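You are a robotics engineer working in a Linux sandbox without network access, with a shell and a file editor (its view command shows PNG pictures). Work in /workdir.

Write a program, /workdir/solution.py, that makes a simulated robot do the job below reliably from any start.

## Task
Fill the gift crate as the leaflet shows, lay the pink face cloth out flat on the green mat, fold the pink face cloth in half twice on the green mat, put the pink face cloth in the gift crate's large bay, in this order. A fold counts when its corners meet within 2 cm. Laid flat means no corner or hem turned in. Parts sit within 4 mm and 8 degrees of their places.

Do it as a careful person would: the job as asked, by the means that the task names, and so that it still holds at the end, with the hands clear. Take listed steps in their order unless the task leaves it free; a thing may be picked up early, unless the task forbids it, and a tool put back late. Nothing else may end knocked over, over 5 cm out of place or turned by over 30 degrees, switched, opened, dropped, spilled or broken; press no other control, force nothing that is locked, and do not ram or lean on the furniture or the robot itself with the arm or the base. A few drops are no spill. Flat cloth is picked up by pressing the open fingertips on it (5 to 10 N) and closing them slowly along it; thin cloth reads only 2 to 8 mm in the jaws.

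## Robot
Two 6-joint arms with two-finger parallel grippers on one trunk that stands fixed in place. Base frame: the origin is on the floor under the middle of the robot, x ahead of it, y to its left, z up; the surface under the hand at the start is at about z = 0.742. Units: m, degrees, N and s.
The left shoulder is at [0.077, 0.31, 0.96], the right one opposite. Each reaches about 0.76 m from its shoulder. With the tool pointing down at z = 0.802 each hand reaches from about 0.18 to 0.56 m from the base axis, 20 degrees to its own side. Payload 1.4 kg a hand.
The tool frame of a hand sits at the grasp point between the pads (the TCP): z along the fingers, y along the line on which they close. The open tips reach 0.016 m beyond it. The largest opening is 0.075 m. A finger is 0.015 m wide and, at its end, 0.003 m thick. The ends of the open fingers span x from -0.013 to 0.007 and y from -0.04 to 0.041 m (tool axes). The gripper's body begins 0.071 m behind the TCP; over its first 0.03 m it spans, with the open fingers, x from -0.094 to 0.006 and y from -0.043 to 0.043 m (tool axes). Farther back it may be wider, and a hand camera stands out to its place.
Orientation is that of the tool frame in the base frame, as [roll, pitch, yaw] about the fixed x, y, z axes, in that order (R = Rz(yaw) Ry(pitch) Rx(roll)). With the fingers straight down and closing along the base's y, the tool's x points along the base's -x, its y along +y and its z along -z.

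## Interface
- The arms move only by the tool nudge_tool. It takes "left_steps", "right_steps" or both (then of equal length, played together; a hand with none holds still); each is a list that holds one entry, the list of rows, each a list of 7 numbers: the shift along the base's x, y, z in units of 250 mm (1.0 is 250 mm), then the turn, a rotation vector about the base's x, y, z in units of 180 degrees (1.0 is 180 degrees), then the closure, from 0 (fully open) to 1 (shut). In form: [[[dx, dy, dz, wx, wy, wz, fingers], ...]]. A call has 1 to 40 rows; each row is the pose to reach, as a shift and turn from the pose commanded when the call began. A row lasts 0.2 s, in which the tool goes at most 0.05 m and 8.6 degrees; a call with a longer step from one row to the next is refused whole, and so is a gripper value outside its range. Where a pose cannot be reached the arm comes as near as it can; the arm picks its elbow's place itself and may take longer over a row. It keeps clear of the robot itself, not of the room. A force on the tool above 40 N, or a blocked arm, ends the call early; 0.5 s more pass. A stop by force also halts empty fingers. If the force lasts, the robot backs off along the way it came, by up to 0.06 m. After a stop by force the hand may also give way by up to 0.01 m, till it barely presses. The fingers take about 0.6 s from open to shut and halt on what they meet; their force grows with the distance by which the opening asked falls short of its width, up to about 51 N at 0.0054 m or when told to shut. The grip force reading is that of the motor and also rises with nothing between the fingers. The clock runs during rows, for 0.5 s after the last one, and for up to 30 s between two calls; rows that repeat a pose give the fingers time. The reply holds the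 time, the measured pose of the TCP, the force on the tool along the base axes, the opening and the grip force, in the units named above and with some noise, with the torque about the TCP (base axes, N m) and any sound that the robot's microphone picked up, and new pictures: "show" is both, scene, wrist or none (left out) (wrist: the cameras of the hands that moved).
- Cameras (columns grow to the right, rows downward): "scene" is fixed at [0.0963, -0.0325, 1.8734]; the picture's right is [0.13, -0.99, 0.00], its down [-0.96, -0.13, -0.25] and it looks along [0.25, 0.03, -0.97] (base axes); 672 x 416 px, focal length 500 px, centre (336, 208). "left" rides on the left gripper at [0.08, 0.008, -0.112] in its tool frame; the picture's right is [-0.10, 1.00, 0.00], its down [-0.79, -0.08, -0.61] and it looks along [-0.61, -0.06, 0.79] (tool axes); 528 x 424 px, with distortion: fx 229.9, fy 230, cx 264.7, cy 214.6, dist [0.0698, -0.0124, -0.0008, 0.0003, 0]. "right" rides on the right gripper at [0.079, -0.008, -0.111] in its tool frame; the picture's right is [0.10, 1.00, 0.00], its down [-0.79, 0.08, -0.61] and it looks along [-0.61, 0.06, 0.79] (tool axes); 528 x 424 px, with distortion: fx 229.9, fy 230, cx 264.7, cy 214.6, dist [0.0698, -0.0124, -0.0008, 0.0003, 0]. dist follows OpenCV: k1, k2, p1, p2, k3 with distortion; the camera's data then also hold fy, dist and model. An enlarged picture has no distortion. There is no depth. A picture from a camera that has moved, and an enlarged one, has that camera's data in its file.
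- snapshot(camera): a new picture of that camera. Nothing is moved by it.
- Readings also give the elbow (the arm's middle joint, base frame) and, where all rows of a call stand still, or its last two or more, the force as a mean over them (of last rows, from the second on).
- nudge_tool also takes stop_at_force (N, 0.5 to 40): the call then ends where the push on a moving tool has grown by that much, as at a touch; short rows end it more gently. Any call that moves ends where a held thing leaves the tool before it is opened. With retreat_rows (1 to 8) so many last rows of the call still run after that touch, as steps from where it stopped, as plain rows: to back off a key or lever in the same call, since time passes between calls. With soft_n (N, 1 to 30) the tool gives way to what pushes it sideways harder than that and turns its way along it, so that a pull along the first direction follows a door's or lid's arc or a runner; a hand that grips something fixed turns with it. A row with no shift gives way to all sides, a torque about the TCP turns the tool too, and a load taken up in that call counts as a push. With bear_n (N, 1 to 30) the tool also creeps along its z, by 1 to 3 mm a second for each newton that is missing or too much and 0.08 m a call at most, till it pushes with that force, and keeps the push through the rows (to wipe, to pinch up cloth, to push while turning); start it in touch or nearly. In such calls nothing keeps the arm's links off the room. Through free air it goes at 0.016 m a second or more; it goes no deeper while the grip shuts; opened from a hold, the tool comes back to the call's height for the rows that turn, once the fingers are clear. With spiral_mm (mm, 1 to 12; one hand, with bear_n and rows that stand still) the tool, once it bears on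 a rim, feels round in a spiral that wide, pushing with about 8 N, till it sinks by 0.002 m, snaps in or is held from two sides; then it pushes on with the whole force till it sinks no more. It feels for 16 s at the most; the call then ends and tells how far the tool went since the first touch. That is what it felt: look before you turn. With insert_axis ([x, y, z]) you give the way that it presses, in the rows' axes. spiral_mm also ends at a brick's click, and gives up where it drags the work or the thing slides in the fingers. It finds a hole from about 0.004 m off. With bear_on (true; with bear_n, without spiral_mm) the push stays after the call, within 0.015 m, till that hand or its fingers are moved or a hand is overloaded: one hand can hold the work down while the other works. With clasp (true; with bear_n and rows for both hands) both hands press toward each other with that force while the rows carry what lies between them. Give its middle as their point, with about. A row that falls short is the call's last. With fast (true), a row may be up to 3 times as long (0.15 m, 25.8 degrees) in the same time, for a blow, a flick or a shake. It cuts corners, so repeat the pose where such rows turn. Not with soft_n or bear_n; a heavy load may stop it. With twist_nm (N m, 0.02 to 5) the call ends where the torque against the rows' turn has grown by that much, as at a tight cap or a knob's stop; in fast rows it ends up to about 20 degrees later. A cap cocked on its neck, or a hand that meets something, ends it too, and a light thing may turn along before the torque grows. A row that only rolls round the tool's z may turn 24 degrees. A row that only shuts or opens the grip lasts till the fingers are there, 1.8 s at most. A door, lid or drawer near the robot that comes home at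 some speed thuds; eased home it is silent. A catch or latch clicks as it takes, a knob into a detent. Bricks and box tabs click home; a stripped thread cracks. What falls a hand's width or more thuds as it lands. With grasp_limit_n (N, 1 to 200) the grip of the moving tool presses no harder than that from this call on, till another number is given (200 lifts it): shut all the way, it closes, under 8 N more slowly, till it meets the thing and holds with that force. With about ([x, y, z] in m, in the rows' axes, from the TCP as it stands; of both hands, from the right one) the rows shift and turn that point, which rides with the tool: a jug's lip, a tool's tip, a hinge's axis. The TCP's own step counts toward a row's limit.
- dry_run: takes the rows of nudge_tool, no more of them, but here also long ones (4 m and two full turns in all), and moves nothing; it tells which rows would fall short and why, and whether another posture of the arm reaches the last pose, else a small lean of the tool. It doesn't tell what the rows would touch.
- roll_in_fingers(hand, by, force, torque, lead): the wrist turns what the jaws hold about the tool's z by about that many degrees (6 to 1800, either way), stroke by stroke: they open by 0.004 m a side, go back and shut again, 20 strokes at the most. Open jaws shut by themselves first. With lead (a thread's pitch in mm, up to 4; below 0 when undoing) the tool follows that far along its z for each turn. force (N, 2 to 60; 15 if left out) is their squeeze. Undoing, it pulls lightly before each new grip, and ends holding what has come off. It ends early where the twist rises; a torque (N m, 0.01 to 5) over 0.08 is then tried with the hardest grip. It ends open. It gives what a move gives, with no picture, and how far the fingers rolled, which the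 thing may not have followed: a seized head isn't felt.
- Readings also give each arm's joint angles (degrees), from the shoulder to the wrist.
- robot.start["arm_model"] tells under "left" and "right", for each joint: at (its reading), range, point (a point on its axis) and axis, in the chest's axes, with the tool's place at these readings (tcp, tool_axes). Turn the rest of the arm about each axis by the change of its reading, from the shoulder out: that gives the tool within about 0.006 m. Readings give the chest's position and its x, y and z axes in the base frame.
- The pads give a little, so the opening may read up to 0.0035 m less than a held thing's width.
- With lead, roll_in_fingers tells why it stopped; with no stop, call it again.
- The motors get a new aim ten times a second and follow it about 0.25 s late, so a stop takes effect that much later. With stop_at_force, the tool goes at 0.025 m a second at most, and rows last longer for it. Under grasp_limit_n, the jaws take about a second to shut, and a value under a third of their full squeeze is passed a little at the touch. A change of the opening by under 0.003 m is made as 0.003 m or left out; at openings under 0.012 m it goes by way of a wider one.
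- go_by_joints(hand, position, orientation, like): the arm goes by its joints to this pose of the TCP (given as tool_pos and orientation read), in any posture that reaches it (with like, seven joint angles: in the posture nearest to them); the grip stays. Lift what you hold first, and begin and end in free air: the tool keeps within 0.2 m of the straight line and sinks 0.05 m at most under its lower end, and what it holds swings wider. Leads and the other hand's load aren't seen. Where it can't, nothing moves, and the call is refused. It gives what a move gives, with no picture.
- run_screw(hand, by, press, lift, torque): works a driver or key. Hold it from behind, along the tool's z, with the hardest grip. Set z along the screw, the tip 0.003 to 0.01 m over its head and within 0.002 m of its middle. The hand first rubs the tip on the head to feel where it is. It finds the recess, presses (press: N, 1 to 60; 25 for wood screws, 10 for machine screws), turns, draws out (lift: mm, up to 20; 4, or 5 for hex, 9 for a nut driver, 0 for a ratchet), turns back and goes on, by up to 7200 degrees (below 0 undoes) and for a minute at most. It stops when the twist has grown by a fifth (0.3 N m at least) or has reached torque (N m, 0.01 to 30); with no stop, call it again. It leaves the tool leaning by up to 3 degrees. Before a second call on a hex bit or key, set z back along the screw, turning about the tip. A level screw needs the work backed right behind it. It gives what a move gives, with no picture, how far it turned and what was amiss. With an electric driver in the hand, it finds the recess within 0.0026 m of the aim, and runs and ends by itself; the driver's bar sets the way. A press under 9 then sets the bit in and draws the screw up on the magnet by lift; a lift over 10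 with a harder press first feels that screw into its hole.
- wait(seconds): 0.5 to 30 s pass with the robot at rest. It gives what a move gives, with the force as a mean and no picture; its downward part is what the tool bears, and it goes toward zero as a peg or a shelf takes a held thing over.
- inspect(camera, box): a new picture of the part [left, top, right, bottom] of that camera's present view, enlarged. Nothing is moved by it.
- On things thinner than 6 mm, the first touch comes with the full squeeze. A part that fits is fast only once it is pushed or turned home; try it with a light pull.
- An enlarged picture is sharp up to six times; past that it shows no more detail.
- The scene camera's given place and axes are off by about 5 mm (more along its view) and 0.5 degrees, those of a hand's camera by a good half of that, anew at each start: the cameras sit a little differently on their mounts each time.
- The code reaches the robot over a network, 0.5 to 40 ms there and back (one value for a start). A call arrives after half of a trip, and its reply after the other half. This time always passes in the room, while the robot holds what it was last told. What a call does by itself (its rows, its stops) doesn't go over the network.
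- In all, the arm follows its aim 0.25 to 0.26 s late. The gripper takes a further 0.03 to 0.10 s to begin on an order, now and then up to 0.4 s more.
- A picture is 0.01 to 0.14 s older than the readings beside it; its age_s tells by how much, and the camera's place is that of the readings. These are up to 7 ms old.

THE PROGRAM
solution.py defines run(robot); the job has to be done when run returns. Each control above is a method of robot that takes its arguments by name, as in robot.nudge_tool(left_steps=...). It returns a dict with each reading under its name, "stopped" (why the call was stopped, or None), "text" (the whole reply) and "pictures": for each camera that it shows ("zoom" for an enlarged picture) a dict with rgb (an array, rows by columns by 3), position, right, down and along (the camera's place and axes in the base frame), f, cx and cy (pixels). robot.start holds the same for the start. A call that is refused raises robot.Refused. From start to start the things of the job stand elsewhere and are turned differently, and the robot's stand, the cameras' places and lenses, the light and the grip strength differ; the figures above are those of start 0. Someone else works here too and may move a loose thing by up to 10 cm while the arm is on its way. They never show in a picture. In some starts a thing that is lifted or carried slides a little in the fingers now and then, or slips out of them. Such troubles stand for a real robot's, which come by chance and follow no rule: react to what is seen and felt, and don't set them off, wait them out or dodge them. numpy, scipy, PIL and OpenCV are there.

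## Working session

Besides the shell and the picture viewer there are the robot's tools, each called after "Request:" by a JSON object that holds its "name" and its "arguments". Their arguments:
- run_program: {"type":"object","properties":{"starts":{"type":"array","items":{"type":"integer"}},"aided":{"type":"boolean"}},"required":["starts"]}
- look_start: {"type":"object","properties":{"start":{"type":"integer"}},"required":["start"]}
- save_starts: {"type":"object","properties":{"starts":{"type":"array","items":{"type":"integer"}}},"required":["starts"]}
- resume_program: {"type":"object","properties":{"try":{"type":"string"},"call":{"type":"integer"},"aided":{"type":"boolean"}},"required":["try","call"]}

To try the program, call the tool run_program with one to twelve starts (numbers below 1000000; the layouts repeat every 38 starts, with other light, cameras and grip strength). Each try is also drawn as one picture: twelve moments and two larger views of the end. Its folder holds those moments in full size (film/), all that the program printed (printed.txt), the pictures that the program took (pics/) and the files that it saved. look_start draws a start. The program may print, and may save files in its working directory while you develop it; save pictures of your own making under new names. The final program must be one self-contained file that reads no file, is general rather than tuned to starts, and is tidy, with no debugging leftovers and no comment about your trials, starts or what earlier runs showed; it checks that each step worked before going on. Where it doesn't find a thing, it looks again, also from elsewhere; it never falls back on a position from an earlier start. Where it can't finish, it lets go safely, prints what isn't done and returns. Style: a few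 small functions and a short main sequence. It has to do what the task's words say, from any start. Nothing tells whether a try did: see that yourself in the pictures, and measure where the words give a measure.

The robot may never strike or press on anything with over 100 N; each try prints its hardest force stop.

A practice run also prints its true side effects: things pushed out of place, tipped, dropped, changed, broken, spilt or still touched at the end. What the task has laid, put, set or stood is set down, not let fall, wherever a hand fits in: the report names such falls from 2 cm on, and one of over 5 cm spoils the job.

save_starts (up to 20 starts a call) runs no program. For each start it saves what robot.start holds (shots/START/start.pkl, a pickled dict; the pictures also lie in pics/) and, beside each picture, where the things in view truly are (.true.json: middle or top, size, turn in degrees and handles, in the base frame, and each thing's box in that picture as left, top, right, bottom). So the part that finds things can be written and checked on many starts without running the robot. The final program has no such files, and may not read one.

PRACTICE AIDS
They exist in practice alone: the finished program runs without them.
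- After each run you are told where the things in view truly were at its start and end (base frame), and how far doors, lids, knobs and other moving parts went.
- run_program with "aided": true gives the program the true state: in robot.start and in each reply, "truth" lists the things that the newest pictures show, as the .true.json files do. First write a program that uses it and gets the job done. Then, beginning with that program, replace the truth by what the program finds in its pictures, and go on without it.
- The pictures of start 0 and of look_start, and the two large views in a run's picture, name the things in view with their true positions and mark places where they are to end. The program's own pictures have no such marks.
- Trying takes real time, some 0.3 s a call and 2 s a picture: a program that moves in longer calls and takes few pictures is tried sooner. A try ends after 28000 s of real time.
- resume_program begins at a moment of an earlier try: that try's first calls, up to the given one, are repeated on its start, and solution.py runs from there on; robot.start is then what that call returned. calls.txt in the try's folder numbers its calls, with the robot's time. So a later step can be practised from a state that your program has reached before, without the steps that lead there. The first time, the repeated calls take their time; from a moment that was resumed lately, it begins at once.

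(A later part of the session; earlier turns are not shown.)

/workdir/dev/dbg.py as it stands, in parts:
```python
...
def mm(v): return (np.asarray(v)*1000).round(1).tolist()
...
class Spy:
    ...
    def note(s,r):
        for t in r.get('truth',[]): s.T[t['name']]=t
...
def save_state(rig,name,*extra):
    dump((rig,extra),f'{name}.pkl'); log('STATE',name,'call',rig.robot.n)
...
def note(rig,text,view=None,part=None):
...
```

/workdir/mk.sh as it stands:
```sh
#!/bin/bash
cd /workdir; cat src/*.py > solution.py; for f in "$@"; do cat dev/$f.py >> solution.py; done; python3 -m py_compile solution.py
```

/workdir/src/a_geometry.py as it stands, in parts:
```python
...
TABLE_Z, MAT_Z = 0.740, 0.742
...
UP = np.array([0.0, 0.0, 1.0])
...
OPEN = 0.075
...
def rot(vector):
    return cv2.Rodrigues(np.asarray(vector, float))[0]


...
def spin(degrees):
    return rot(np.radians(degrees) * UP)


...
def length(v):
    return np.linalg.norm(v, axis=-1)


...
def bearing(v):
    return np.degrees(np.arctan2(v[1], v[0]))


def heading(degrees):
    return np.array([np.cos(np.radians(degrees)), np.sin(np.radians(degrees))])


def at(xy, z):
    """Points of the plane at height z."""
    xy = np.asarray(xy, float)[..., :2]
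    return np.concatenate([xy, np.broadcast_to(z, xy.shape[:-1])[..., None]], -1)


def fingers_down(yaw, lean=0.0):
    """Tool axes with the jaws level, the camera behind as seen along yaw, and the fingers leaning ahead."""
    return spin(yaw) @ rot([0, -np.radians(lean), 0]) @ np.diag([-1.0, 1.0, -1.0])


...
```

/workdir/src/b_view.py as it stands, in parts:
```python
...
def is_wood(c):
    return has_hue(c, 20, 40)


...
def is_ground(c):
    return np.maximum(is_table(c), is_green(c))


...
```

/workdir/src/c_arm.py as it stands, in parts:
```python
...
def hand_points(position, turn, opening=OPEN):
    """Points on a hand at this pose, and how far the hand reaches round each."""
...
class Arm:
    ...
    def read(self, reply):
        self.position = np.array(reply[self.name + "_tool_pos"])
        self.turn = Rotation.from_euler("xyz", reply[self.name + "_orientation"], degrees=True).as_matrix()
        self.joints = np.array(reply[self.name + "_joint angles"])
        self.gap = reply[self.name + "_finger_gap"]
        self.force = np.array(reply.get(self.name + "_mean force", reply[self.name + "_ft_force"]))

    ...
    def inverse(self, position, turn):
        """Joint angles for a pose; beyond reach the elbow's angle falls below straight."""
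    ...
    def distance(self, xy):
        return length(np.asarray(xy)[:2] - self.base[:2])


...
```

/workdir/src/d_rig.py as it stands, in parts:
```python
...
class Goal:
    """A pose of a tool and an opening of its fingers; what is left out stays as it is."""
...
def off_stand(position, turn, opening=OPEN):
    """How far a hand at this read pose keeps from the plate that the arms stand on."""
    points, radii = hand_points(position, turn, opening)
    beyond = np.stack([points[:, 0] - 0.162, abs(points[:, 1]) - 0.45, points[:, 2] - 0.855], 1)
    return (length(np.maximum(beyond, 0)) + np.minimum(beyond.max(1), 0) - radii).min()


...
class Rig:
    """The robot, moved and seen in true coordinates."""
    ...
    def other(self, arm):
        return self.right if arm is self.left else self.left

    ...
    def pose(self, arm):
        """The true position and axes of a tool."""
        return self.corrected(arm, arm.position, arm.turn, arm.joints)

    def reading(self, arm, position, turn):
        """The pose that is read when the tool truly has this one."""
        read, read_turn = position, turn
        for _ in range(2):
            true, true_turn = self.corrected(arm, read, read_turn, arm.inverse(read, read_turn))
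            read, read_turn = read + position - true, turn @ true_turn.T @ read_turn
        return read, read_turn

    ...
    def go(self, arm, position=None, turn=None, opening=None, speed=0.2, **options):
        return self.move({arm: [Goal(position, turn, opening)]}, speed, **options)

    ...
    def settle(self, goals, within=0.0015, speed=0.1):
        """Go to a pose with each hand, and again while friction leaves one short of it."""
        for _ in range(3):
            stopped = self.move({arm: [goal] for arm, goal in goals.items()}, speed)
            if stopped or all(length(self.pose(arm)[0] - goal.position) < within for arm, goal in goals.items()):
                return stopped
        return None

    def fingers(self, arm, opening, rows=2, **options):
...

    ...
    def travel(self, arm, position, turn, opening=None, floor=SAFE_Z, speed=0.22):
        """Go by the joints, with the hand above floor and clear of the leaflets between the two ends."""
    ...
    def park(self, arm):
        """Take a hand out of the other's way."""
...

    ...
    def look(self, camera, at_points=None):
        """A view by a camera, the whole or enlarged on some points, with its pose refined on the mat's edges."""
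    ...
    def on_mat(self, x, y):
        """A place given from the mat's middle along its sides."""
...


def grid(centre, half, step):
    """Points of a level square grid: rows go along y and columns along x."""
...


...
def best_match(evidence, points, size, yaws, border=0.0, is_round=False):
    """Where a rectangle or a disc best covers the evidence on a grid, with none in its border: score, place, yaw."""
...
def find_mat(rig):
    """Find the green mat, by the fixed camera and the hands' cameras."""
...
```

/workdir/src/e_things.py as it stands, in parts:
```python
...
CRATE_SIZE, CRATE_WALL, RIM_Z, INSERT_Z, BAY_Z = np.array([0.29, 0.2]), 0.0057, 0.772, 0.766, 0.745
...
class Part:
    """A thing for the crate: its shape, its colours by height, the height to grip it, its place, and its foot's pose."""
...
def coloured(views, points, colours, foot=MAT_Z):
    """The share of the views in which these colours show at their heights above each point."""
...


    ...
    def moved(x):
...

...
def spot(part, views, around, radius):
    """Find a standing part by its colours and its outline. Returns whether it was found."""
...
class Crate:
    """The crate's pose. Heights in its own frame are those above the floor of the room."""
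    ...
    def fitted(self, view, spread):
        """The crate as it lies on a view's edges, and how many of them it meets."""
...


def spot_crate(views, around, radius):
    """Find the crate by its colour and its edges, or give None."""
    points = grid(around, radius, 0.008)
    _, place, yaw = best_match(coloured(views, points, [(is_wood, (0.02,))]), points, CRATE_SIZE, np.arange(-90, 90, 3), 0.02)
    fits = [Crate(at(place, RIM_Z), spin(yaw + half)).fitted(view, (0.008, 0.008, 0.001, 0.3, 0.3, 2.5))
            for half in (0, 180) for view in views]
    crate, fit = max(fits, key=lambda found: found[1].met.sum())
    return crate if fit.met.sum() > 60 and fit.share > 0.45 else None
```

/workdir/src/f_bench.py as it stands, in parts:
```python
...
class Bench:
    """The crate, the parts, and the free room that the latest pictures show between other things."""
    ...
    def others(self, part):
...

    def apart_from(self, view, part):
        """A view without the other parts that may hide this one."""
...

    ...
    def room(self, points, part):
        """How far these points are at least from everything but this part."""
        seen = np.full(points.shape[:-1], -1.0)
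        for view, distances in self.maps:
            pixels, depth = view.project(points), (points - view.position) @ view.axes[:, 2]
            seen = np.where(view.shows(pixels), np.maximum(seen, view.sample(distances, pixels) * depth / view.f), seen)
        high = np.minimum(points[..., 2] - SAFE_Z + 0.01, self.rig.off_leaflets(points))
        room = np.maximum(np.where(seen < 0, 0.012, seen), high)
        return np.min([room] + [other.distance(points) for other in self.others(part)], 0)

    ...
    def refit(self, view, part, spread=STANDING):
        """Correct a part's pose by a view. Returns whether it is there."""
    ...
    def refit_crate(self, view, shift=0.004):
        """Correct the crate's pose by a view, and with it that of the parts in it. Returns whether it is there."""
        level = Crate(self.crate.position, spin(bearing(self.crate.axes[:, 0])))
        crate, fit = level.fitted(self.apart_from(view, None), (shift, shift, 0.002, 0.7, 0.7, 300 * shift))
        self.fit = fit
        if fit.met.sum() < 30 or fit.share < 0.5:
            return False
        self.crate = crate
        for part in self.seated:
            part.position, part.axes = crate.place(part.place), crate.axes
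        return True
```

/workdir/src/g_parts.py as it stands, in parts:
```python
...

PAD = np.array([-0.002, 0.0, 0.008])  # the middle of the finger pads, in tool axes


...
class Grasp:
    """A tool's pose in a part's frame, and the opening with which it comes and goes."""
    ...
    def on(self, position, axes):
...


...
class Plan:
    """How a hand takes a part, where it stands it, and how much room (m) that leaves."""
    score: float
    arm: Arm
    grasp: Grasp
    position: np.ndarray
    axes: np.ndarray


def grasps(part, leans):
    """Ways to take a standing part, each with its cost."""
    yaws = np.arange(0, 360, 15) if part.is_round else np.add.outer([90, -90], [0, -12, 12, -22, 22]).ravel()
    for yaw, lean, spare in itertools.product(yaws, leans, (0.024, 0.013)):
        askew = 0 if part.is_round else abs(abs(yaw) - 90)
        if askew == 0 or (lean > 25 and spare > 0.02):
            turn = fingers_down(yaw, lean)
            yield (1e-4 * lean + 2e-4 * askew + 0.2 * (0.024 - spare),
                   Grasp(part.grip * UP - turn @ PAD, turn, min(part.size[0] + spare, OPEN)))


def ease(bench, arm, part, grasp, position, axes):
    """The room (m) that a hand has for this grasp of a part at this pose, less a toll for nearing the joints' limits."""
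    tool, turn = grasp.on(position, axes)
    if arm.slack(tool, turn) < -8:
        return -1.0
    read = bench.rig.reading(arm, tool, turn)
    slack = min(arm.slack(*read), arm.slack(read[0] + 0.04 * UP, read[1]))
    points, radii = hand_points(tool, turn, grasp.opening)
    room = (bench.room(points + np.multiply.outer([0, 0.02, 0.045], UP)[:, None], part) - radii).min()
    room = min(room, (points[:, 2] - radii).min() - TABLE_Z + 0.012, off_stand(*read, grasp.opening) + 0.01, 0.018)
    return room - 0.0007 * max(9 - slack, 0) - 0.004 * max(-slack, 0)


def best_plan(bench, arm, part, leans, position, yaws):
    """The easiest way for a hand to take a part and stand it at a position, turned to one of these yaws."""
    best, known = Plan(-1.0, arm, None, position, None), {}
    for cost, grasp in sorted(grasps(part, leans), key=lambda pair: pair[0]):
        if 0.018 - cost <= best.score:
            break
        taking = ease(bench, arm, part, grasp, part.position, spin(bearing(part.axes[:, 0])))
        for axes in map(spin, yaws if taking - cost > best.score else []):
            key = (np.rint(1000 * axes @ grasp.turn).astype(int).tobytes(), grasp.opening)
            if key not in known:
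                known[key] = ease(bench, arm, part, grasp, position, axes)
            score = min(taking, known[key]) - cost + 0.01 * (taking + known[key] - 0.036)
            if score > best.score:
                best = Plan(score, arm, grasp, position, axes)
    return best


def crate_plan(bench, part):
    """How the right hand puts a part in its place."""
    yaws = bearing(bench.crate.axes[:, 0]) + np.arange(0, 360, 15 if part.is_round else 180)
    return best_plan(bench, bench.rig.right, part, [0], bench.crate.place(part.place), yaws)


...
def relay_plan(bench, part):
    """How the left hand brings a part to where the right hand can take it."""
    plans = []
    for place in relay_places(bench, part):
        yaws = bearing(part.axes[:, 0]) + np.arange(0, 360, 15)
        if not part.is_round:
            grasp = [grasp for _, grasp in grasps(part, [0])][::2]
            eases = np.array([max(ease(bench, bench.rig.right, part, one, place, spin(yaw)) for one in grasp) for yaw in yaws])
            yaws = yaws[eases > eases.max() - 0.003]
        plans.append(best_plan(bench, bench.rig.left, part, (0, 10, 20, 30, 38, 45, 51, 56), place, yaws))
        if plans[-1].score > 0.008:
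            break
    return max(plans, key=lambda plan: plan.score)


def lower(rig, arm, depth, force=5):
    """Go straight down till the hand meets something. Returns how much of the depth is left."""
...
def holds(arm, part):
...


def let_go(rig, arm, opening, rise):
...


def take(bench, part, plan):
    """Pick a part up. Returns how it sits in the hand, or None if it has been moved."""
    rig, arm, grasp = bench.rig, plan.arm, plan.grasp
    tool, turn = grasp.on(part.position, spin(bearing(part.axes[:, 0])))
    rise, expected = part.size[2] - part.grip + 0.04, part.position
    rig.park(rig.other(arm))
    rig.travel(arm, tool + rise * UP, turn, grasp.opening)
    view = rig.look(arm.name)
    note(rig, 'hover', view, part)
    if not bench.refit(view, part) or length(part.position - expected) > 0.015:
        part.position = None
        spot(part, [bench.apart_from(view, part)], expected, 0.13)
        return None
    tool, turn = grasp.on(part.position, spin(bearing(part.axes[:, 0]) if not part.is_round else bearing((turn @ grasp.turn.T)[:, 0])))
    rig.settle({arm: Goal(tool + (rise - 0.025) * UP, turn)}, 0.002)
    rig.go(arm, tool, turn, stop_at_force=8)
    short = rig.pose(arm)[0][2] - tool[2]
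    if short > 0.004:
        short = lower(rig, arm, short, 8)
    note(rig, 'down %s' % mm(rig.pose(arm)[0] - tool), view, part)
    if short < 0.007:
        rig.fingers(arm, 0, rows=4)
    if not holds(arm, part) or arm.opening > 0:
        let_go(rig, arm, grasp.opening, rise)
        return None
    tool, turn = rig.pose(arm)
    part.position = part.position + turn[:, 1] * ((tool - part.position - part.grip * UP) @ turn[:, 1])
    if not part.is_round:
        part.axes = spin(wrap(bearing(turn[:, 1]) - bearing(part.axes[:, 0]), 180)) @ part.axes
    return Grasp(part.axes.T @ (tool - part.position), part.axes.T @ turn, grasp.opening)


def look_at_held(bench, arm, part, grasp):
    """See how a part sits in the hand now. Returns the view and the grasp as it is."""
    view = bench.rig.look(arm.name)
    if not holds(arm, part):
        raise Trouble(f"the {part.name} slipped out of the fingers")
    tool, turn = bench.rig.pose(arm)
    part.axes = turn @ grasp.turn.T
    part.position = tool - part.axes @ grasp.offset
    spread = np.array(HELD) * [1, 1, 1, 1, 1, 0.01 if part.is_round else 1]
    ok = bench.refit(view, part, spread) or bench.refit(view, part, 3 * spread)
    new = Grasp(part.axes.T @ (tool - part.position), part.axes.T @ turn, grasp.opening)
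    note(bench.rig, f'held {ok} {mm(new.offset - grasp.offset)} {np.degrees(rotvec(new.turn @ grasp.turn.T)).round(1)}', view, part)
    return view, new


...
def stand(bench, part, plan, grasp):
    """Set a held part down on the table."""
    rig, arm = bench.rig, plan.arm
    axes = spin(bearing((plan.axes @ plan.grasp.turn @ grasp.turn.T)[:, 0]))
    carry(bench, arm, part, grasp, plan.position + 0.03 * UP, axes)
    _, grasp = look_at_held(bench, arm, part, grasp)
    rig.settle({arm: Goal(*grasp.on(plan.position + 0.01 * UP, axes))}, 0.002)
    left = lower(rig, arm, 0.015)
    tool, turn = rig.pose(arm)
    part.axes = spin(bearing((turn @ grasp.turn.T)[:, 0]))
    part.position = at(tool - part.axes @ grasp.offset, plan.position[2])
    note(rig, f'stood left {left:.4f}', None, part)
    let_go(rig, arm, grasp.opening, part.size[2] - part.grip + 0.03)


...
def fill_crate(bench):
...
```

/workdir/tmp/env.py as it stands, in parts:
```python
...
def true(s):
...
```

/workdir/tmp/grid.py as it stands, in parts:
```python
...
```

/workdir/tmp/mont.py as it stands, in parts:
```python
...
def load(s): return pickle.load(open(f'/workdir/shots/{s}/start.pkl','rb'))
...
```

View /workdir/tmp/a.png

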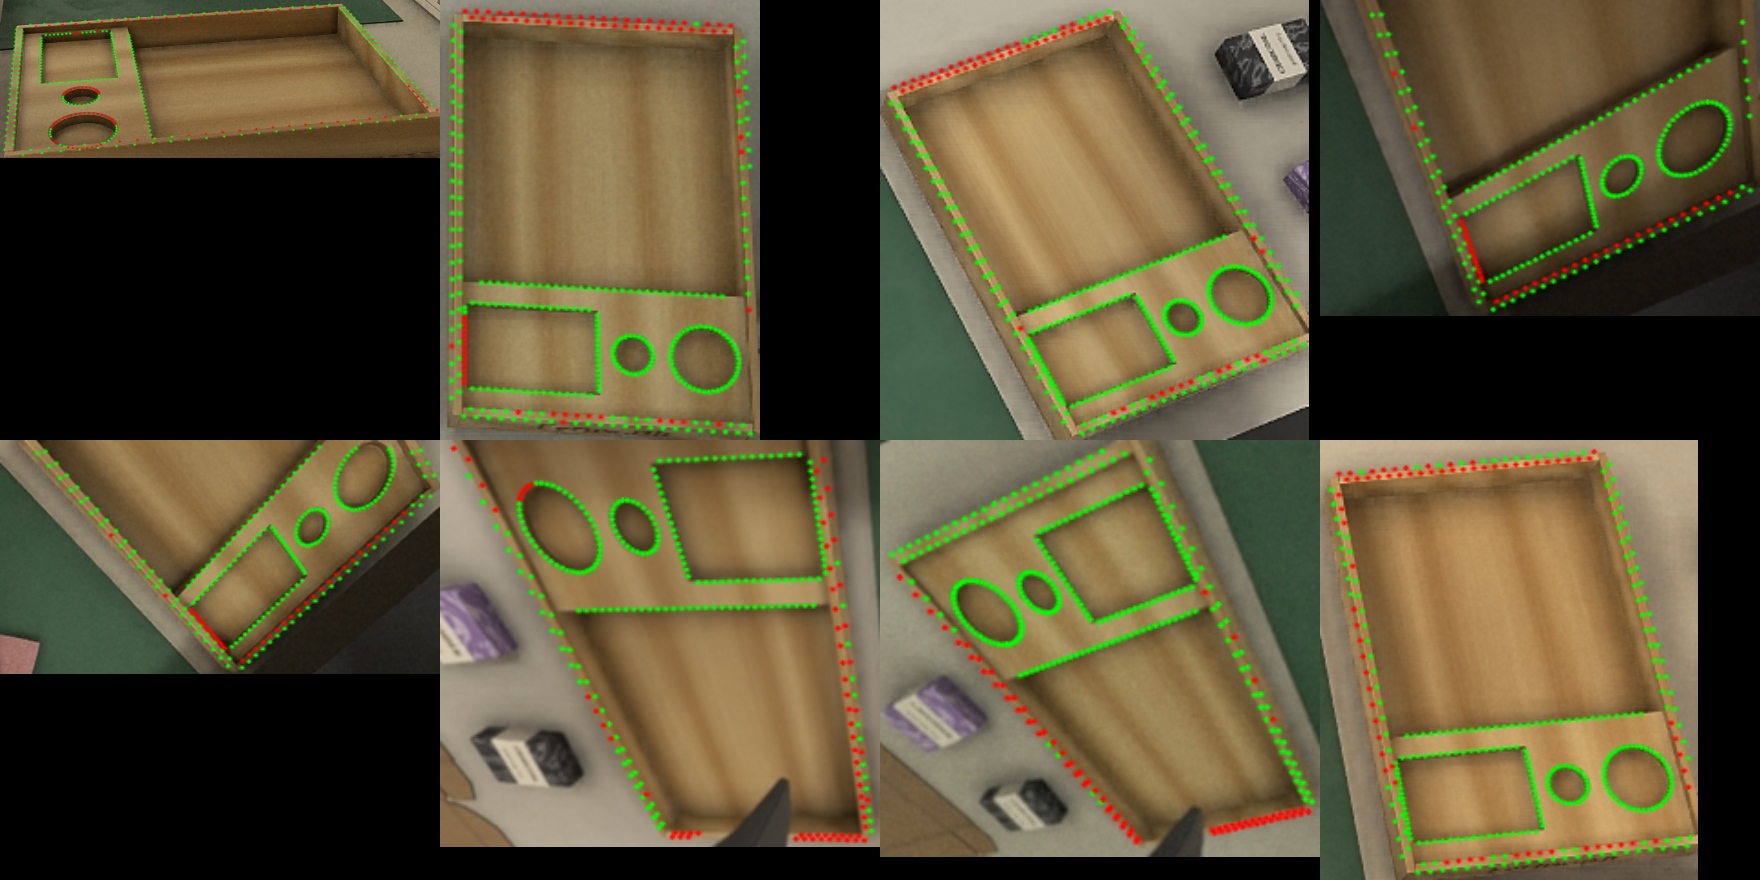

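```bash
cd /workdir && python3 - <<'E'
s=open('src/e_things.py').read()
a=s.index('def spot_crate')
s=s[:a]+'''def spot_crate(views, around, radius):
    """Find the crate by its colour and its edges, or give None."""
    points = grid(around, radius, 0.006)
    evidence = coloured(views, points, [(lambda tint: is_wood(tint) - is_ground(tint), (0.025,))])
    _, place, yaw = best_match(np.clip(2 * evidence, -1, 1), points, CRATE_SIZE, np.arange(-90, 90, 2.5), 0.02)
    fits = [Crate(at(place, RIM_Z), spin(yaw + half)).fitted(view, (0.01, 0.01, 0.001, 0.3, 0.3, 2.5))
            for half in (0, 180) for view in views]
    crate, fit = max(fits, key=lambda found: found[1].met.sum())
    return crate if fit.met.sum() > 60 and fit.share > 0.5 else None
'''
open('src/e_things.py','w').write(s)
E
python3 tmp/t7.py
```

```text
4
  dish L 6 yaw -71->-71 lean 20 gap 0.069 at [ 0.25 -0.06] | R -0 yaw 109->90 lean 0 gap 0.075 1.3s
  soap L 12 yaw 45->45 lean 10 gap 0.075 at [0.25 0.  ] | R -0 yaw 135->-105 lean 0 gap 0.075 0.8s
  vial L 16 yaw 105->-120 lean 0 gap 0.048 at [0.25 0.  ] | R -0 yaw -30->-120 lean 0 gap 0.048 0.3s
   jar L -2 yaw -15->-90 lean 56 gap 0.066 at [ 0.25 -0.09] | R -0 yaw -60->15 lean 0 gap 0.066 1.0s
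8
  dish L 8 yaw -64->41 lean 0 gap 0.075 at [0.37 0.03] | R -0 yaw 41->-90 lean 0 gap 0.075 0.8s
  soap L -6 yaw 0->-90 lean 56 gap 0.075 at [0.36 0.  ] | R -0 yaw 60->-105 lean 0 gap 0.075 0.5s
  vial L 10 yaw 30->-135 lean 10 gap 0.048 at [0.34 0.  ] | R -0 yaw -60->105 lean 0 gap 0.048 0.9s
   jar L 18 yaw 75->-75 lean 0 gap 0.066 at [0.34 0.02] | R -0 yaw -60->90 lean 0 gap 0.066 0.2s
11
  dish L -9 yaw 45->-150 lean 30 gap 0.075 at [0.25 0.  ] | R -0 yaw 42->-90 lean 0 gap 0.075 1.1s
  soap L 14 yaw 0->-105 lean 0 gap 0.075 at [0.25 0.  ] | R -0 yaw -15->90 lean 0 gap 0.075 0.6s
  vial L 18 yaw 75->-120 lean 0 gap 0.048 at [0.25 0.  ] | R -0 yaw -45->-135 lean 0 gap 0.048 0.2s
   jar L 18 yaw 0->0 lean 0 gap 0.066 at [0.25 0.  ] | R -0 yaw 0->15 lean 0 gap 0.066 0.2s
13
  dish L -6 yaw -51->-6 lean 0 gap 0.075 at [ 0.25 -0.04] | R -0 yaw -6->-90 lean 0 gap 0.075 0.7s
  soap L 12 yaw 30->-60 lean 10 gap 0.075 at [0.25 0.  ] | R -0 yaw -45->45 lean 0 gap 0.075 0.7s
  vial L 18 yaw -0->-135 lean 0 gap 0.048 at [0.25 0.  ] | R -0 yaw -45->90 lean 0 gap 0.048 0.2s
   jar L 18 yaw 45->45 lean 0 gap 0.066 at [0.25 0.  ] | R 0 yaw 30->90 lean 0 gap 0.066 0.2s
27
  dish L 11 yaw -81->24 lean 0 gap 0.075 at [ 0.25 -0.15] | R -0 yaw 24->-90 lean 0 gap 0.075 0.2s
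  soap L 12 yaw -30->-105 lean 10 gap 0.075 at [ 0.25 -0.16] | R -0 yaw -30->45 lean 0 gap 0.075 1.5s
  vial L 17 yaw -45->-165 lean 10 gap 0.048 at [ 0.25 -0.1 ] | R -0 yaw 105->-135 lean 0 gap 0.048 0.4s
   jar L 15 yaw -15->-165 lean 10 gap 0.066 at [ 0.25 -0.1 ] | R -0 yaw -60->-150 lean 0 gap 0.066 0.5s
29
  dish L 11 yaw -41->-41 lean 0 gap 0.075 at [0.25 0.05] | R -0 yaw -41->-90 lean 0 gap 0.075 0.2s
  soap L 13 yaw 45->-90 lean 20 gap 0.075 at [0.25 0.02] | R -0 yaw 60->-120 lean 0 gap 0.075 0.7s
  vial L 14 yaw 1->-89 lean 30 gap 0.048 at [0.25 0.  ] | R -0 yaw 91->-135 lean 0 gap 0.048 0.7s
   jar L 18 yaw 1->-74 lean 0 gap 0.066 at [0.25 0.02] | R -0 yaw 76->-150 lean 0 gap 0.066 0.3s
33
  dish L -0 yaw -105->-105 lean 0 gap 0.075 at [ 0.25 -0.13] | R -0 yaw 75->-90 lean 0 gap 0.075 0.9s
  soap L 12 yaw -15->0 lean 0 gap 0.075 at [0.28 0.  ] | R 0 yaw 0->-0 lean 0 gap 0.075 1.8s
  vial L -41 yaw -45->-105 lean 56 gap 0.048 at [ 0.25 -0.1 ] | R 2 yaw -30->30 lean 0 gap 0.048 0.5s
   jar L 10 yaw 60->-75 lean 0 gap 0.066 at [0.25 0.05] | R 7 yaw 90->-45 lean 0 gap 0.066 1.0s
6
  dish L 11 yaw -60->30 lean 0 gap 0.075 at [0.25 0.02] | R -0 yaw 30->90 lean 0 gap 0.075 0.2s
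  soap L 12 yaw -15->-45 lean 10 gap 0.075 at [0.25 0.  ] | R -0 yaw 30->60 lean 0 gap 0.075 0.7s
  vial L 17 yaw -0->45 lean 10 gap 0.048 at [0.25 0.  ] | R -0 yaw 45->-0 lean 0 gap 0.048 0.3s
   jar L 18 yaw 0->0 lean 0 gap 0.066 at [0.25 0.  ] | R -0 yaw 0->15 lean 0 gap 0.066 0.2s
```

View /workdir/tmp/a.png

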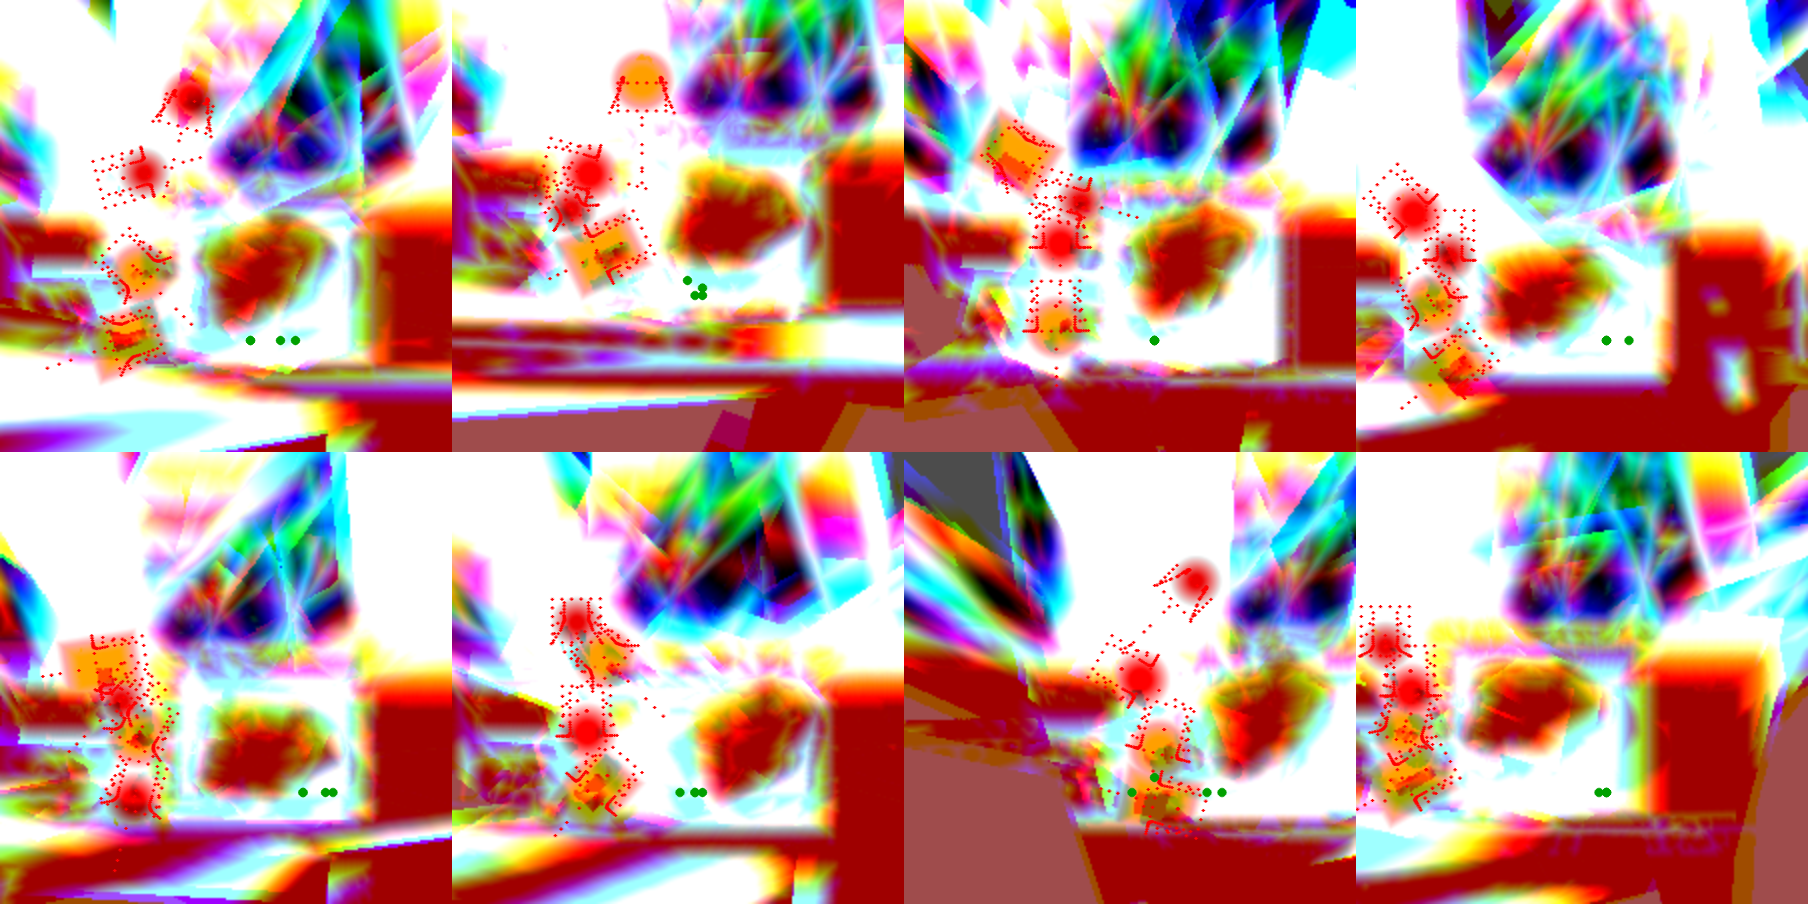

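```bash
cd /workdir && python3 - <<'E'
s=open('src/f_bench.py').read()
s=s.replace('''        room = np.maximum(np.where(seen < 0, 0.012, seen), high)
''','''        over_crate = (abs((points - self.crate.position) @ self.crate.axes)[..., :2] < CRATE_SIZE / 2 + 0.02).all(-1)
        room = np.where(over_crate, 3 * (points[..., 2] - INSERT_Z + 0.006), np.maximum(np.where(seen < 0, 0.012, seen), high))
''')
open('src/f_bench.py','w').write(s)
s=open('src/g_parts.py').read()
a=s.index('def grasps'); b=s.index('def crate_plan')
s=s[:a]+'''def grasps(part, leans):
    """Ways to take a standing part, cheapest first: the cost, the grasp as the fingers close, and as they then hold it."""
    found = []
    for lean, spare in itertools.product(leans, (0.024, 0.013)):
        opening = min(part.size[0] + spare, OPEN)
        if part.is_round:
            ways = itertools.product(np.arange(0, 360, 15 if lean < 45 else 7.5), [0], [0], [0] if lean < 45 else [0, -0.006])
        elif len(leans) > 1 and opening == OPEN:
            ways = itertools.product((90, -90), (0, -12, 12, -22, 22), (0, -12, 12), (0, -0.02, 0.02))
        else:
            ways = itertools.product((90, -90), [0], [0], [0])
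        for yaw, askew, roll, along in ways:
            turn = fingers_down(yaw, lean)
            held = Grasp(at(along * heading(yaw), part.grip) - turn @ PAD, turn, opening)
            twist = spin(askew) @ rot(np.radians(roll) * at(heading(yaw), 0))
            pad = held.offset + turn @ PAD
            closing = Grasp(pad - twist @ turn @ PAD, twist @ turn, opening)
            cost = (1e-4 * abs(lean) + 2e-4 * abs(askew) + 5e-4 * abs(roll) + 0.2 * (0.024 - spare)
                    + abs(along) * (0.7 if part.is_round else 0.1))
            found.append((cost, closing, held))
    return sorted(found, key=lambda way: way[0])


def ease(bench, arm, part, grasp, position, axes):
    """The room (m) that a hand has for this grasp of a part at this pose, less a toll for nearing the joints' limits."""
    tool, turn = grasp.on(position, axes)
    if arm.slack(tool, turn) < -8:
        return -1.0
    read = bench.rig.reading(arm, tool, turn)
    slack = min(arm.slack(*read), arm.slack(read[0] + 0.04 * UP, read[1]))
    points, radii = hand_points(tool, turn, grasp.opening)
    room = min((bench.room(points + np.multiply.outer([0, 0.02, 0.045], UP)[:, None], part) - radii).min(),
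               2 * ((points[:, 2] - radii).min() - TABLE_Z) + 0.006, 0.7 * off_stand(*read, grasp.opening) + 0.002, ROOMY)
    return room - 0.0007 * max(9 - slack, 0) - 0.004 * max(-slack, 0) - 1e-5 * abs(arm.inverse(*read)[6])


def best_plan(bench, arm, part, leans, position, yaws):
    """The easiest way for a hand to take a part and stand it at a position, turned to one of these yaws."""
    best, known = Plan(-1.0, arm, None, None, position, None), {}
    for cost, closing, held in grasps(part, leans):
        if ROOMY - cost <= best.score:
            break
        taking = ease(bench, arm, part, closing, part.position, level(part.axes))
        for axes in map(spin, yaws if taking - cost > best.score else []):
            key = np.rint(1000 * np.r_[(axes @ held.turn).ravel(), axes @ held.offset, held.opening]).astype(int).tobytes()
            if key not in known:
                known[key] = ease(bench, arm, part, held, position, axes)
            score = min(taking, known[key]) - cost + 0.2 * (max(taking, known[key]) - ROOMY)
            if score > best.score:
                best = Plan(score, arm, closing, held, position, axes)
    return best


'''+s[b:]
s=s.replace("PAD = np.array([-0.002, 0.0, 0.008])  # the middle of the finger pads, in tool axes","PAD = np.array([-0.002, 0.0, 0.008])  # the middle of the finger pads, in tool axes\nROOMY = 0.018")
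s=s.replace('''    arm: Arm
    grasp: Grasp
''','''    arm: Arm
    grasp: Grasp
    held: Grasp
''')
s=s.replace("grasp = [grasp for _, grasp in grasps(part, [0])][::2]","grasp = [held for _, _, held in grasps(part, [0])]")
s=s.replace("(0, 10, 20, 30, 38, 45, 51, 56)","(-10, 0, 10, 20, 30, 38, 45, 50, 54, 58)")
s=s.replace("plan.axes @ plan.grasp.turn @ grasp.turn.T","plan.axes @ plan.held.turn @ grasp.turn.T")
a=s.index('def take('); b=s.index('def look_at_held')
s=s[:a]+'''def take(bench, part, plan):
    """Pick a part up. Returns how it sits in the hand, or None if it was missed or has been moved."""
    rig, arm, grasp = bench.rig, plan.arm, plan.grasp
    expected, axes, rise = part.position, level(part.axes), part.size[2] - part.grip + 0.04
    rig.park(rig.other(arm))
    rig.travel(arm, *grasp.on(expected + rise * UP, axes), grasp.opening)
    view = rig.look(arm.name)
    there = bench.refit(view, part)
    note(rig, f'hover {there} {mm(part.position - expected)}', view, part)
    if not there or length(part.position - expected) > 0.015:
        part.position = None
        spot(part, [bench.apart_from(view, part)], expected, 0.13)
        return None
    axes = axes if part.is_round else level(part.axes)
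    tool, turn = grasp.on(part.position, axes)
    rig.settle({arm: Goal(tool + (rise - 0.025) * UP, turn)}, 0.002)
    rig.go(arm, tool, turn, stop_at_force=8)
    short = rig.pose(arm)[0][2] - tool[2]
    if short > 0.004:
        short = lower(rig, arm, short, 8)
    note(rig, 'down %s' % mm(rig.pose(arm)[0] - tool), None, None)
    if short < 0.007:
        rig.fingers(arm, 0, rows=4)
    if not holds(arm, part) or arm.opening > 0:
        let_go(rig, arm, grasp.opening, rise)
        return None
    now, now_turn = rig.pose(arm)
    offset = plan.held.offset + plan.held.turn @ ((now - tool) @ turn * [1, 0, 1])
    return Grasp(offset, plan.held.turn, grasp.opening)


'''+s[b:]
s=s.replace("spin(bearing((plan.axes @ plan.held.turn @ grasp.turn.T)[:, 0]))","level(plan.axes @ plan.held.turn @ grasp.turn.T)").replace("spin(bearing((turn @ grasp.turn.T)[:, 0]))","level(turn @ grasp.turn.T)")
open('src/g_parts.py','w').write(s)
s=open('src/f_bench.py').read()
s=s.replace('''        level = Crate(self.crate.position, spin(bearing(self.crate.axes[:, 0])))
        crate, fit = level.fitted(''','''        guess = Crate(self.crate.position, level(self.crate.axes))
        crate, fit = guess.fitted(''')
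open('src/f_bench.py','w').write(s)
s=open('src/a_geometry.py').read()
s=s.replace('''def at(xy, z):''','''def level(axes):
    return spin(bearing(axes[:, 0]))


def at(xy, z):''')
open('src/a_geometry.py','w').write(s)
E
cat > tmp/t8.py <<'E'
exec(open('/workdir/tmp/env.py').read())
import time
class F:
    def __init__(s,n): s.start=pickle.load(open(f'/workdir/shots/{n}/start.pkl','rb'))
for s in range(38):
    T=true(s); rig=Rig(F(s)); rig.mat=np.array(T["gift crate's large bay"]['top'][:2])+[-0.019,0.325]; b=Bench(rig)
    b.crate=Crate(at(np.maximum(rig.mat+[-.025,-.325],[.335,-9]),RIM_Z),np.eye(3))
    for p in b.parts:
        t=T.get(p.name)
        if t: p.position=at(t['centre'][:2],0.741); p.axes=spin(t['yaw']+90)
    obs=[Part('sign',(0.01,0.13,0.075),0,0,0,0,at(rig.on_mat(.075,.425),.74)),Part('tray',(0.15,0.151,0.02),0,0,0,0,at(rig.on_mat(-.08,.425),.74)),Part('cl',(0.22,0.3,0.04),0,0,0,0,at(rig.on_mat(.04,0),.74))]
    b.room=lambda P,part:np.min([o.distance(P) for o in obs+b.others(part)],0)
    out=''
    for p in b.parts:
        if p.position is None: continue
        pl=relay_plan(b,p)
        d=lambda pl,p:f'{pl.score*1000:.0f} yaw {bearing(-(p.axes @ pl.grasp.turn)[:, 0]):.0f}->{bearing(-(pl.axes @ pl.held.turn)[:, 0]):.0f} lean {np.degrees(np.arccos(-pl.held.turn[2, 2])):.0f} roll {np.degrees(pl.grasp.turn[2,1]):.0f}'
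        if pl.score<0.003: out+=f' | {p.name[-4:]} {p.position[:2].round(2)} r {rig.left.distance(p.position):.2f} L {pl.grasp and d(pl,p)}'
        if pl.grasp:
            p.position,p.axes=pl.position,pl.axes; pl=crate_plan(b,p)
            if pl.score<0.003: out+=f' | {p.name[-4:]} R {pl.grasp and d(pl,p)}'
        p.position,p.axes=b.crate.place(p.place),b.crate.axes; b.seated.append(p)
    if out: print(s,out,flush=True)
E
time python3 tmp/t8.py
```

```text
8  | soap [0.76 0.12] r 0.72 L -32 yaw -14->-89 lean 50 roll 0
10  | dish [0.29 0.25] r 0.24 L 1 yaw -33->27 lean 10 roll 0 | dish R -8 yaw 27->-90 lean 0 roll 0 | soap [0.45 0.21] r 0.40 L 1 yaw -38->-23 lean 0 roll 0 | soap R -1 yaw 22->-90 lean 0 roll 0
17  | vial [0.76 0.21] r 0.70 L 2 yaw 21->-85 lean 58 roll 0
27  | soap [0.36 0.23] r 0.30 L 2 yaw -91->-1 lean 10 roll 0 | soap R -1 yaw 29->-90 lean 0 roll 0
29  | dish [0.24 0.23] r 0.19 L 1 yaw -41->-26 lean 10 roll 0 | dish R -8 yaw -26->-90 lean 0 roll 0 | soap [0.52 0.21] r 0.46 L 1 yaw -83->-23 lean 0 roll 0 | soap R -1 yaw 22->-90 lean 0 roll 0
33  | vial [ 0.69 -0.09] r 0.74 L -37 yaw -48->-138 lean 58 roll 0
35  | dish [0.22 0.16] r 0.21 L -6 yaw -67->26 lean 10 roll 0 | dish R -8 yaw 26->-90 lean 0 roll 0 | soap R -1 yaw 27->-90 lean 0 roll 0
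real	2m8.739s
user	2m7.050s
sys	0m0.147s
```

```bash
cd /workdir
cat > dev/p1.py <<'E'
def run(robot):
    rig=Rig(Spy(robot)); find_mat(rig); rig.look('scene'); bench=Bench(rig)
    try: fill_crate(bench)
    except Trouble as t: print('TROUBLE',t)
    rig.park(rig.right); bench.maps=[]; save_state(rig,'filled',bench)
E
./mk.sh dbg p1
```

```text
(no output)
```

Request:
{"name": "run_program", "arguments": {"starts": [5,13], "aided": true}}

```text
start 5: the program crashed; ended at 430 s after 514 calls; force stops 0; side effects: none; picture: runs/022_start5/film.png
truly, at the start (base frame, m): soap dish middle [0.307, 0.153, 0.753], turned -20.0 degrees; round soap middle [0.422, 0.217, 0.752], turned 49.0 degrees; bath oil vial middle [0.338, 0.242, 0.776], turned 86.0 degrees; salt jar middle [0.566, 0.221, 0.773], turned 124.0 degrees; pink face cloth middle [0.436, -0.08, 0.763], its own corners [[0.425, -0.007, 0.746], [0.382, -0.103, 0.745], [0.491, -0.207, 0.745], [0.482, 0.011, 0.747]], 34% lying open; green mat top [0.433, -0.075, 0.742], turned 90.0 degrees; gift crate's large bay top [0.452, -0.4, 0.745], turned 90.0 degrees; green cap middle [0.311, 0.309, 0.753], turned -90.0 degrees; yellow cap middle [0.353, 0.309, 0.753], turned -90.0 degrees; pink cap middle [0.394, 0.309, 0.753], turned -90.0 degrees; pink cap middle [0.311, 0.35, 0.753], turned -90.0 degrees; yellow cap middle [0.353, 0.35, 0.753], turned -90.0 degrees; green cap middle [0.394, 0.35, 0.753], turned -90.0 degrees; cap tray middle [0.353, 0.35, 0.744], turned -90.0 degrees; yellow cap middle [0.311, 0.392, 0.753], turned -90.0 degrees; green cap middle [0.353, 0.392, 0.753], turned -90.0 degrees
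truly, at the end (base frame, m): soap dish middle [0.314, -0.384, 0.775], turned -88.0 degrees; round soap middle [0.422, 0.217, 0.752], turned 49.0 degrees; bath oil vial middle [0.338, 0.242, 0.776], turned 86.0 degrees; salt jar middle [0.566, 0.221, 0.773], turned 124.0 degrees; pink face cloth middle [0.436, -0.08, 0.763], its own corners [[0.425, -0.007, 0.746], [0.382, -0.103, 0.745], [0.491, -0.207, 0.745], [0.482, 0.011, 0.747]], 34% lying open; gift crate's large bay top [0.453, -0.406, 0.745], turned 91.0 degrees; lavender soap middle [0.368, -0.595, 0.752], turned -86.0 degrees; yellow cap middle [0.311, 0.392, 0.753], turned -90.0 degrees; gift crate middle [0.409, -0.407, 0.756], turned -89.0 degrees; green cap middle [0.353, 0.392, 0.753], turned -90.0 degrees; brown soap box left front ear middle [0.322, -0.709, 0.741], turned to 0.0 degrees (shut 90.0, open 0.0); pink cap middle [0.311, 0.35, 0.753], turned -90.0 degrees; pink cap middle [0.394, 0.392, 0.753], turned -90.0 degrees; yellow cap middle [0.353, 0.35, 0.753], turned -90.0 degrees; lip balm display middle [0.463, 0.55, 0.782], turned -90.0 degrees; cap tray middle [0.353, 0.35, 0.744], turned -90.0 degrees
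truly, parts that move: brown soap box left front ear turns from 90 (shut) to 0 (open) degrees: 0 at the start, 0 to 0 on the way, 0 at the end
TROUBLE the soap dish is not in its place
Traceback (most recent call last):
  File "solution.py", line 1441, in run
    rig.park(rig.right); bench.maps=[]; save_state(rig,'filled',bench)
                                        ~~~~~~~~~~^^^^^^^^^^^^^^^^^^^^
  File "solution.py", line 1415, in save_state
    dump((rig,extra),f'{name}.pkl'); log('STATE',name,'call',rig.robot.n)
    ~~~~^^^^^^^^^^^^^^^^^^^^^^^^^^^
  File "solution.py", line 1411, in dump
    with open(path,'wb') as f: _P(f).dump(o)
                               ~~~~~~~~~~^^^
_pickle.PicklingError: Can't pickle <function is_brown at 0x7fb207260a40>: import of module '<run_path>' failed

start 13: the program crashed; ended at 151 s after 94 calls; force stops 0; side effects: none; picture: runs/022_start13/film.png
truly, at the start (base frame, m): soap dish middle [0.196, 0.313, 0.753], turned 130.0 degrees; round soap middle [0.33, 0.342, 0.752], turned 73.0 degrees; bath oil vial middle [0.426, 0.308, 0.776], turned 99.0 degrees; salt jar middle [0.512, 0.381, 0.773], turned 44.0 degrees; pink face cloth middle [0.343, 0.135, 0.763], its own corners [[0.346, 0.21, 0.751], [0.288, 0.128, 0.745], [0.366, 0.0, 0.745], [0.409, 0.211, 0.747]], 34% lying open; green mat top [0.333, 0.075, 0.742], turned 90.0 degrees; gift crate's large bay top [0.352, -0.25, 0.745], turned 90.0 degrees; pink cap middle [0.212, 0.5, 0.753], turned -90.0 degrees; yellow cap middle [0.212, 0.541, 0.753], turned -90.0 degrees; yellow cap middle [0.253, 0.5, 0.753], turned -90.0 degrees; green cap middle [0.253, 0.541, 0.753], turned -90.0 degrees; green cap middle [0.212, 0.459, 0.753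], turned -90.0 degrees; yellow cap middle [0.253, 0.459, 0.753], turned -90.0 degrees; green cap middle [0.294, 0.5, 0.753], turned -90.0 degrees; pink cap middle [0.294, 0.541, 0.753], turned -90.0 degrees; cap tray middle [0.253, 0.5, 0.744], turned -90.0 degrees
truly, at the end (base frame, m): soap dish middle [0.196, 0.313, 0.753], turned 130.0 degrees; round soap middle [0.33, 0.342, 0.752], turned 73.0 degrees; bath oil vial middle [0.426, 0.308, 0.776], turned 99.0 degrees; salt jar middle [0.512, 0.381, 0.773], turned 44.0 degrees; pink face cloth middle [0.343, 0.135, 0.763], its own corners [[0.346, 0.21, 0.751], [0.288, 0.128, 0.745], [0.366, 0.0, 0.745], [0.409, 0.211, 0.747]], 34% lying open; green mat top [0.333, 0.075, 0.742], turned 90.0 degrees; gift crate's large bay top [0.365, -0.249, 0.745], turned 90.0 degrees; green cap middle [0.212, 0.459, 0.753], turned -90.0 degrees; yellow cap middle [0.253, 0.459, 0.753], turned -90.0 degrees; brown soap box left front ear middle [0.221, -0.559, 0.741], turned to 0.0 degrees (shut 90.0, open 0.0); pink cap middle [0.294, 0.459, 0.753], turned -90.0 degrees; brown soap box left side middle [0.316, -0.559, 0.741], turned to 0.0 degrees (shut 90.0, open 0.0); lavender soap middle [0.268, -0.445, 0.752], turned -86.0 degrees; pink cap middle [0.212, 0.5, 0.753], turned -90.0 degrees; yellow cap middle [0.253, 0.5, 0.753], turned -90.0 degrees; brown soap box front wall middle [0.223, -0.67, 0.741], turned to -0.0 degrees (shut 90.0, open 0.0)
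truly, parts that move: brown soap box left side turns from 90 (shut) to 0 (open) degrees: 0 at the start, 0 to 0 on the way, 0 at the end; brown soap box left back ear turns from 90 (shut) to 0 (open) degrees: 0 at the start, 0 to 0 on the way, 0 at the end; brown soap box back wall turns from 90 (shut) to 0 (open) degrees: -0 at the start, -0 to -0 on the way, -0 at the end; brown soap box right side turns from 90 (shut) to 0 (open) degrees: 0 at the start, 0 to 0 on the way, 0 at the end; brown soap box left lid wing turns from 90 (shut) to 0 (open) degrees: 0 at the start, 0 to 0 on the way, 0 at the end; brown soap box left front ear turns from 90 (shut) to 0 (open) degrees: 0 at the start, 0 to 0 on the way, 0 at the end; brown soap box front wall turns from 90 (shut) to 0 (open) degrees: -0 at the start, -0 to -0 on the way, -0 at the end
TROUBLE the soap dish is not in its place
Traceback (most recent call last):
  File "solution.py", line 1441, in run
    rig.park(rig.right); bench.maps=[]; save_state(rig,'filled',bench)
                                        ~~~~~~~~~~^^^^^^^^^^^^^^^^^^^^
  File "solution.py", line 1415, in save_state
    dump((rig,extra),f'{name}.pkl'); log('STATE',name,'call',rig.robot.n)
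    ~~~~^^^^^^^^^^^^^^^^^^^^^^^^^^^
  File "solution.py", line 1411, in dump
    with open(path,'wb') as f: _P(f).dump(o)
                               ~~~~~~~~~~^^^
_pickle.PicklingError: Can't pickle <function is_brown at 0x7f0a84598a40>: import of module '<run_path>' failed
```

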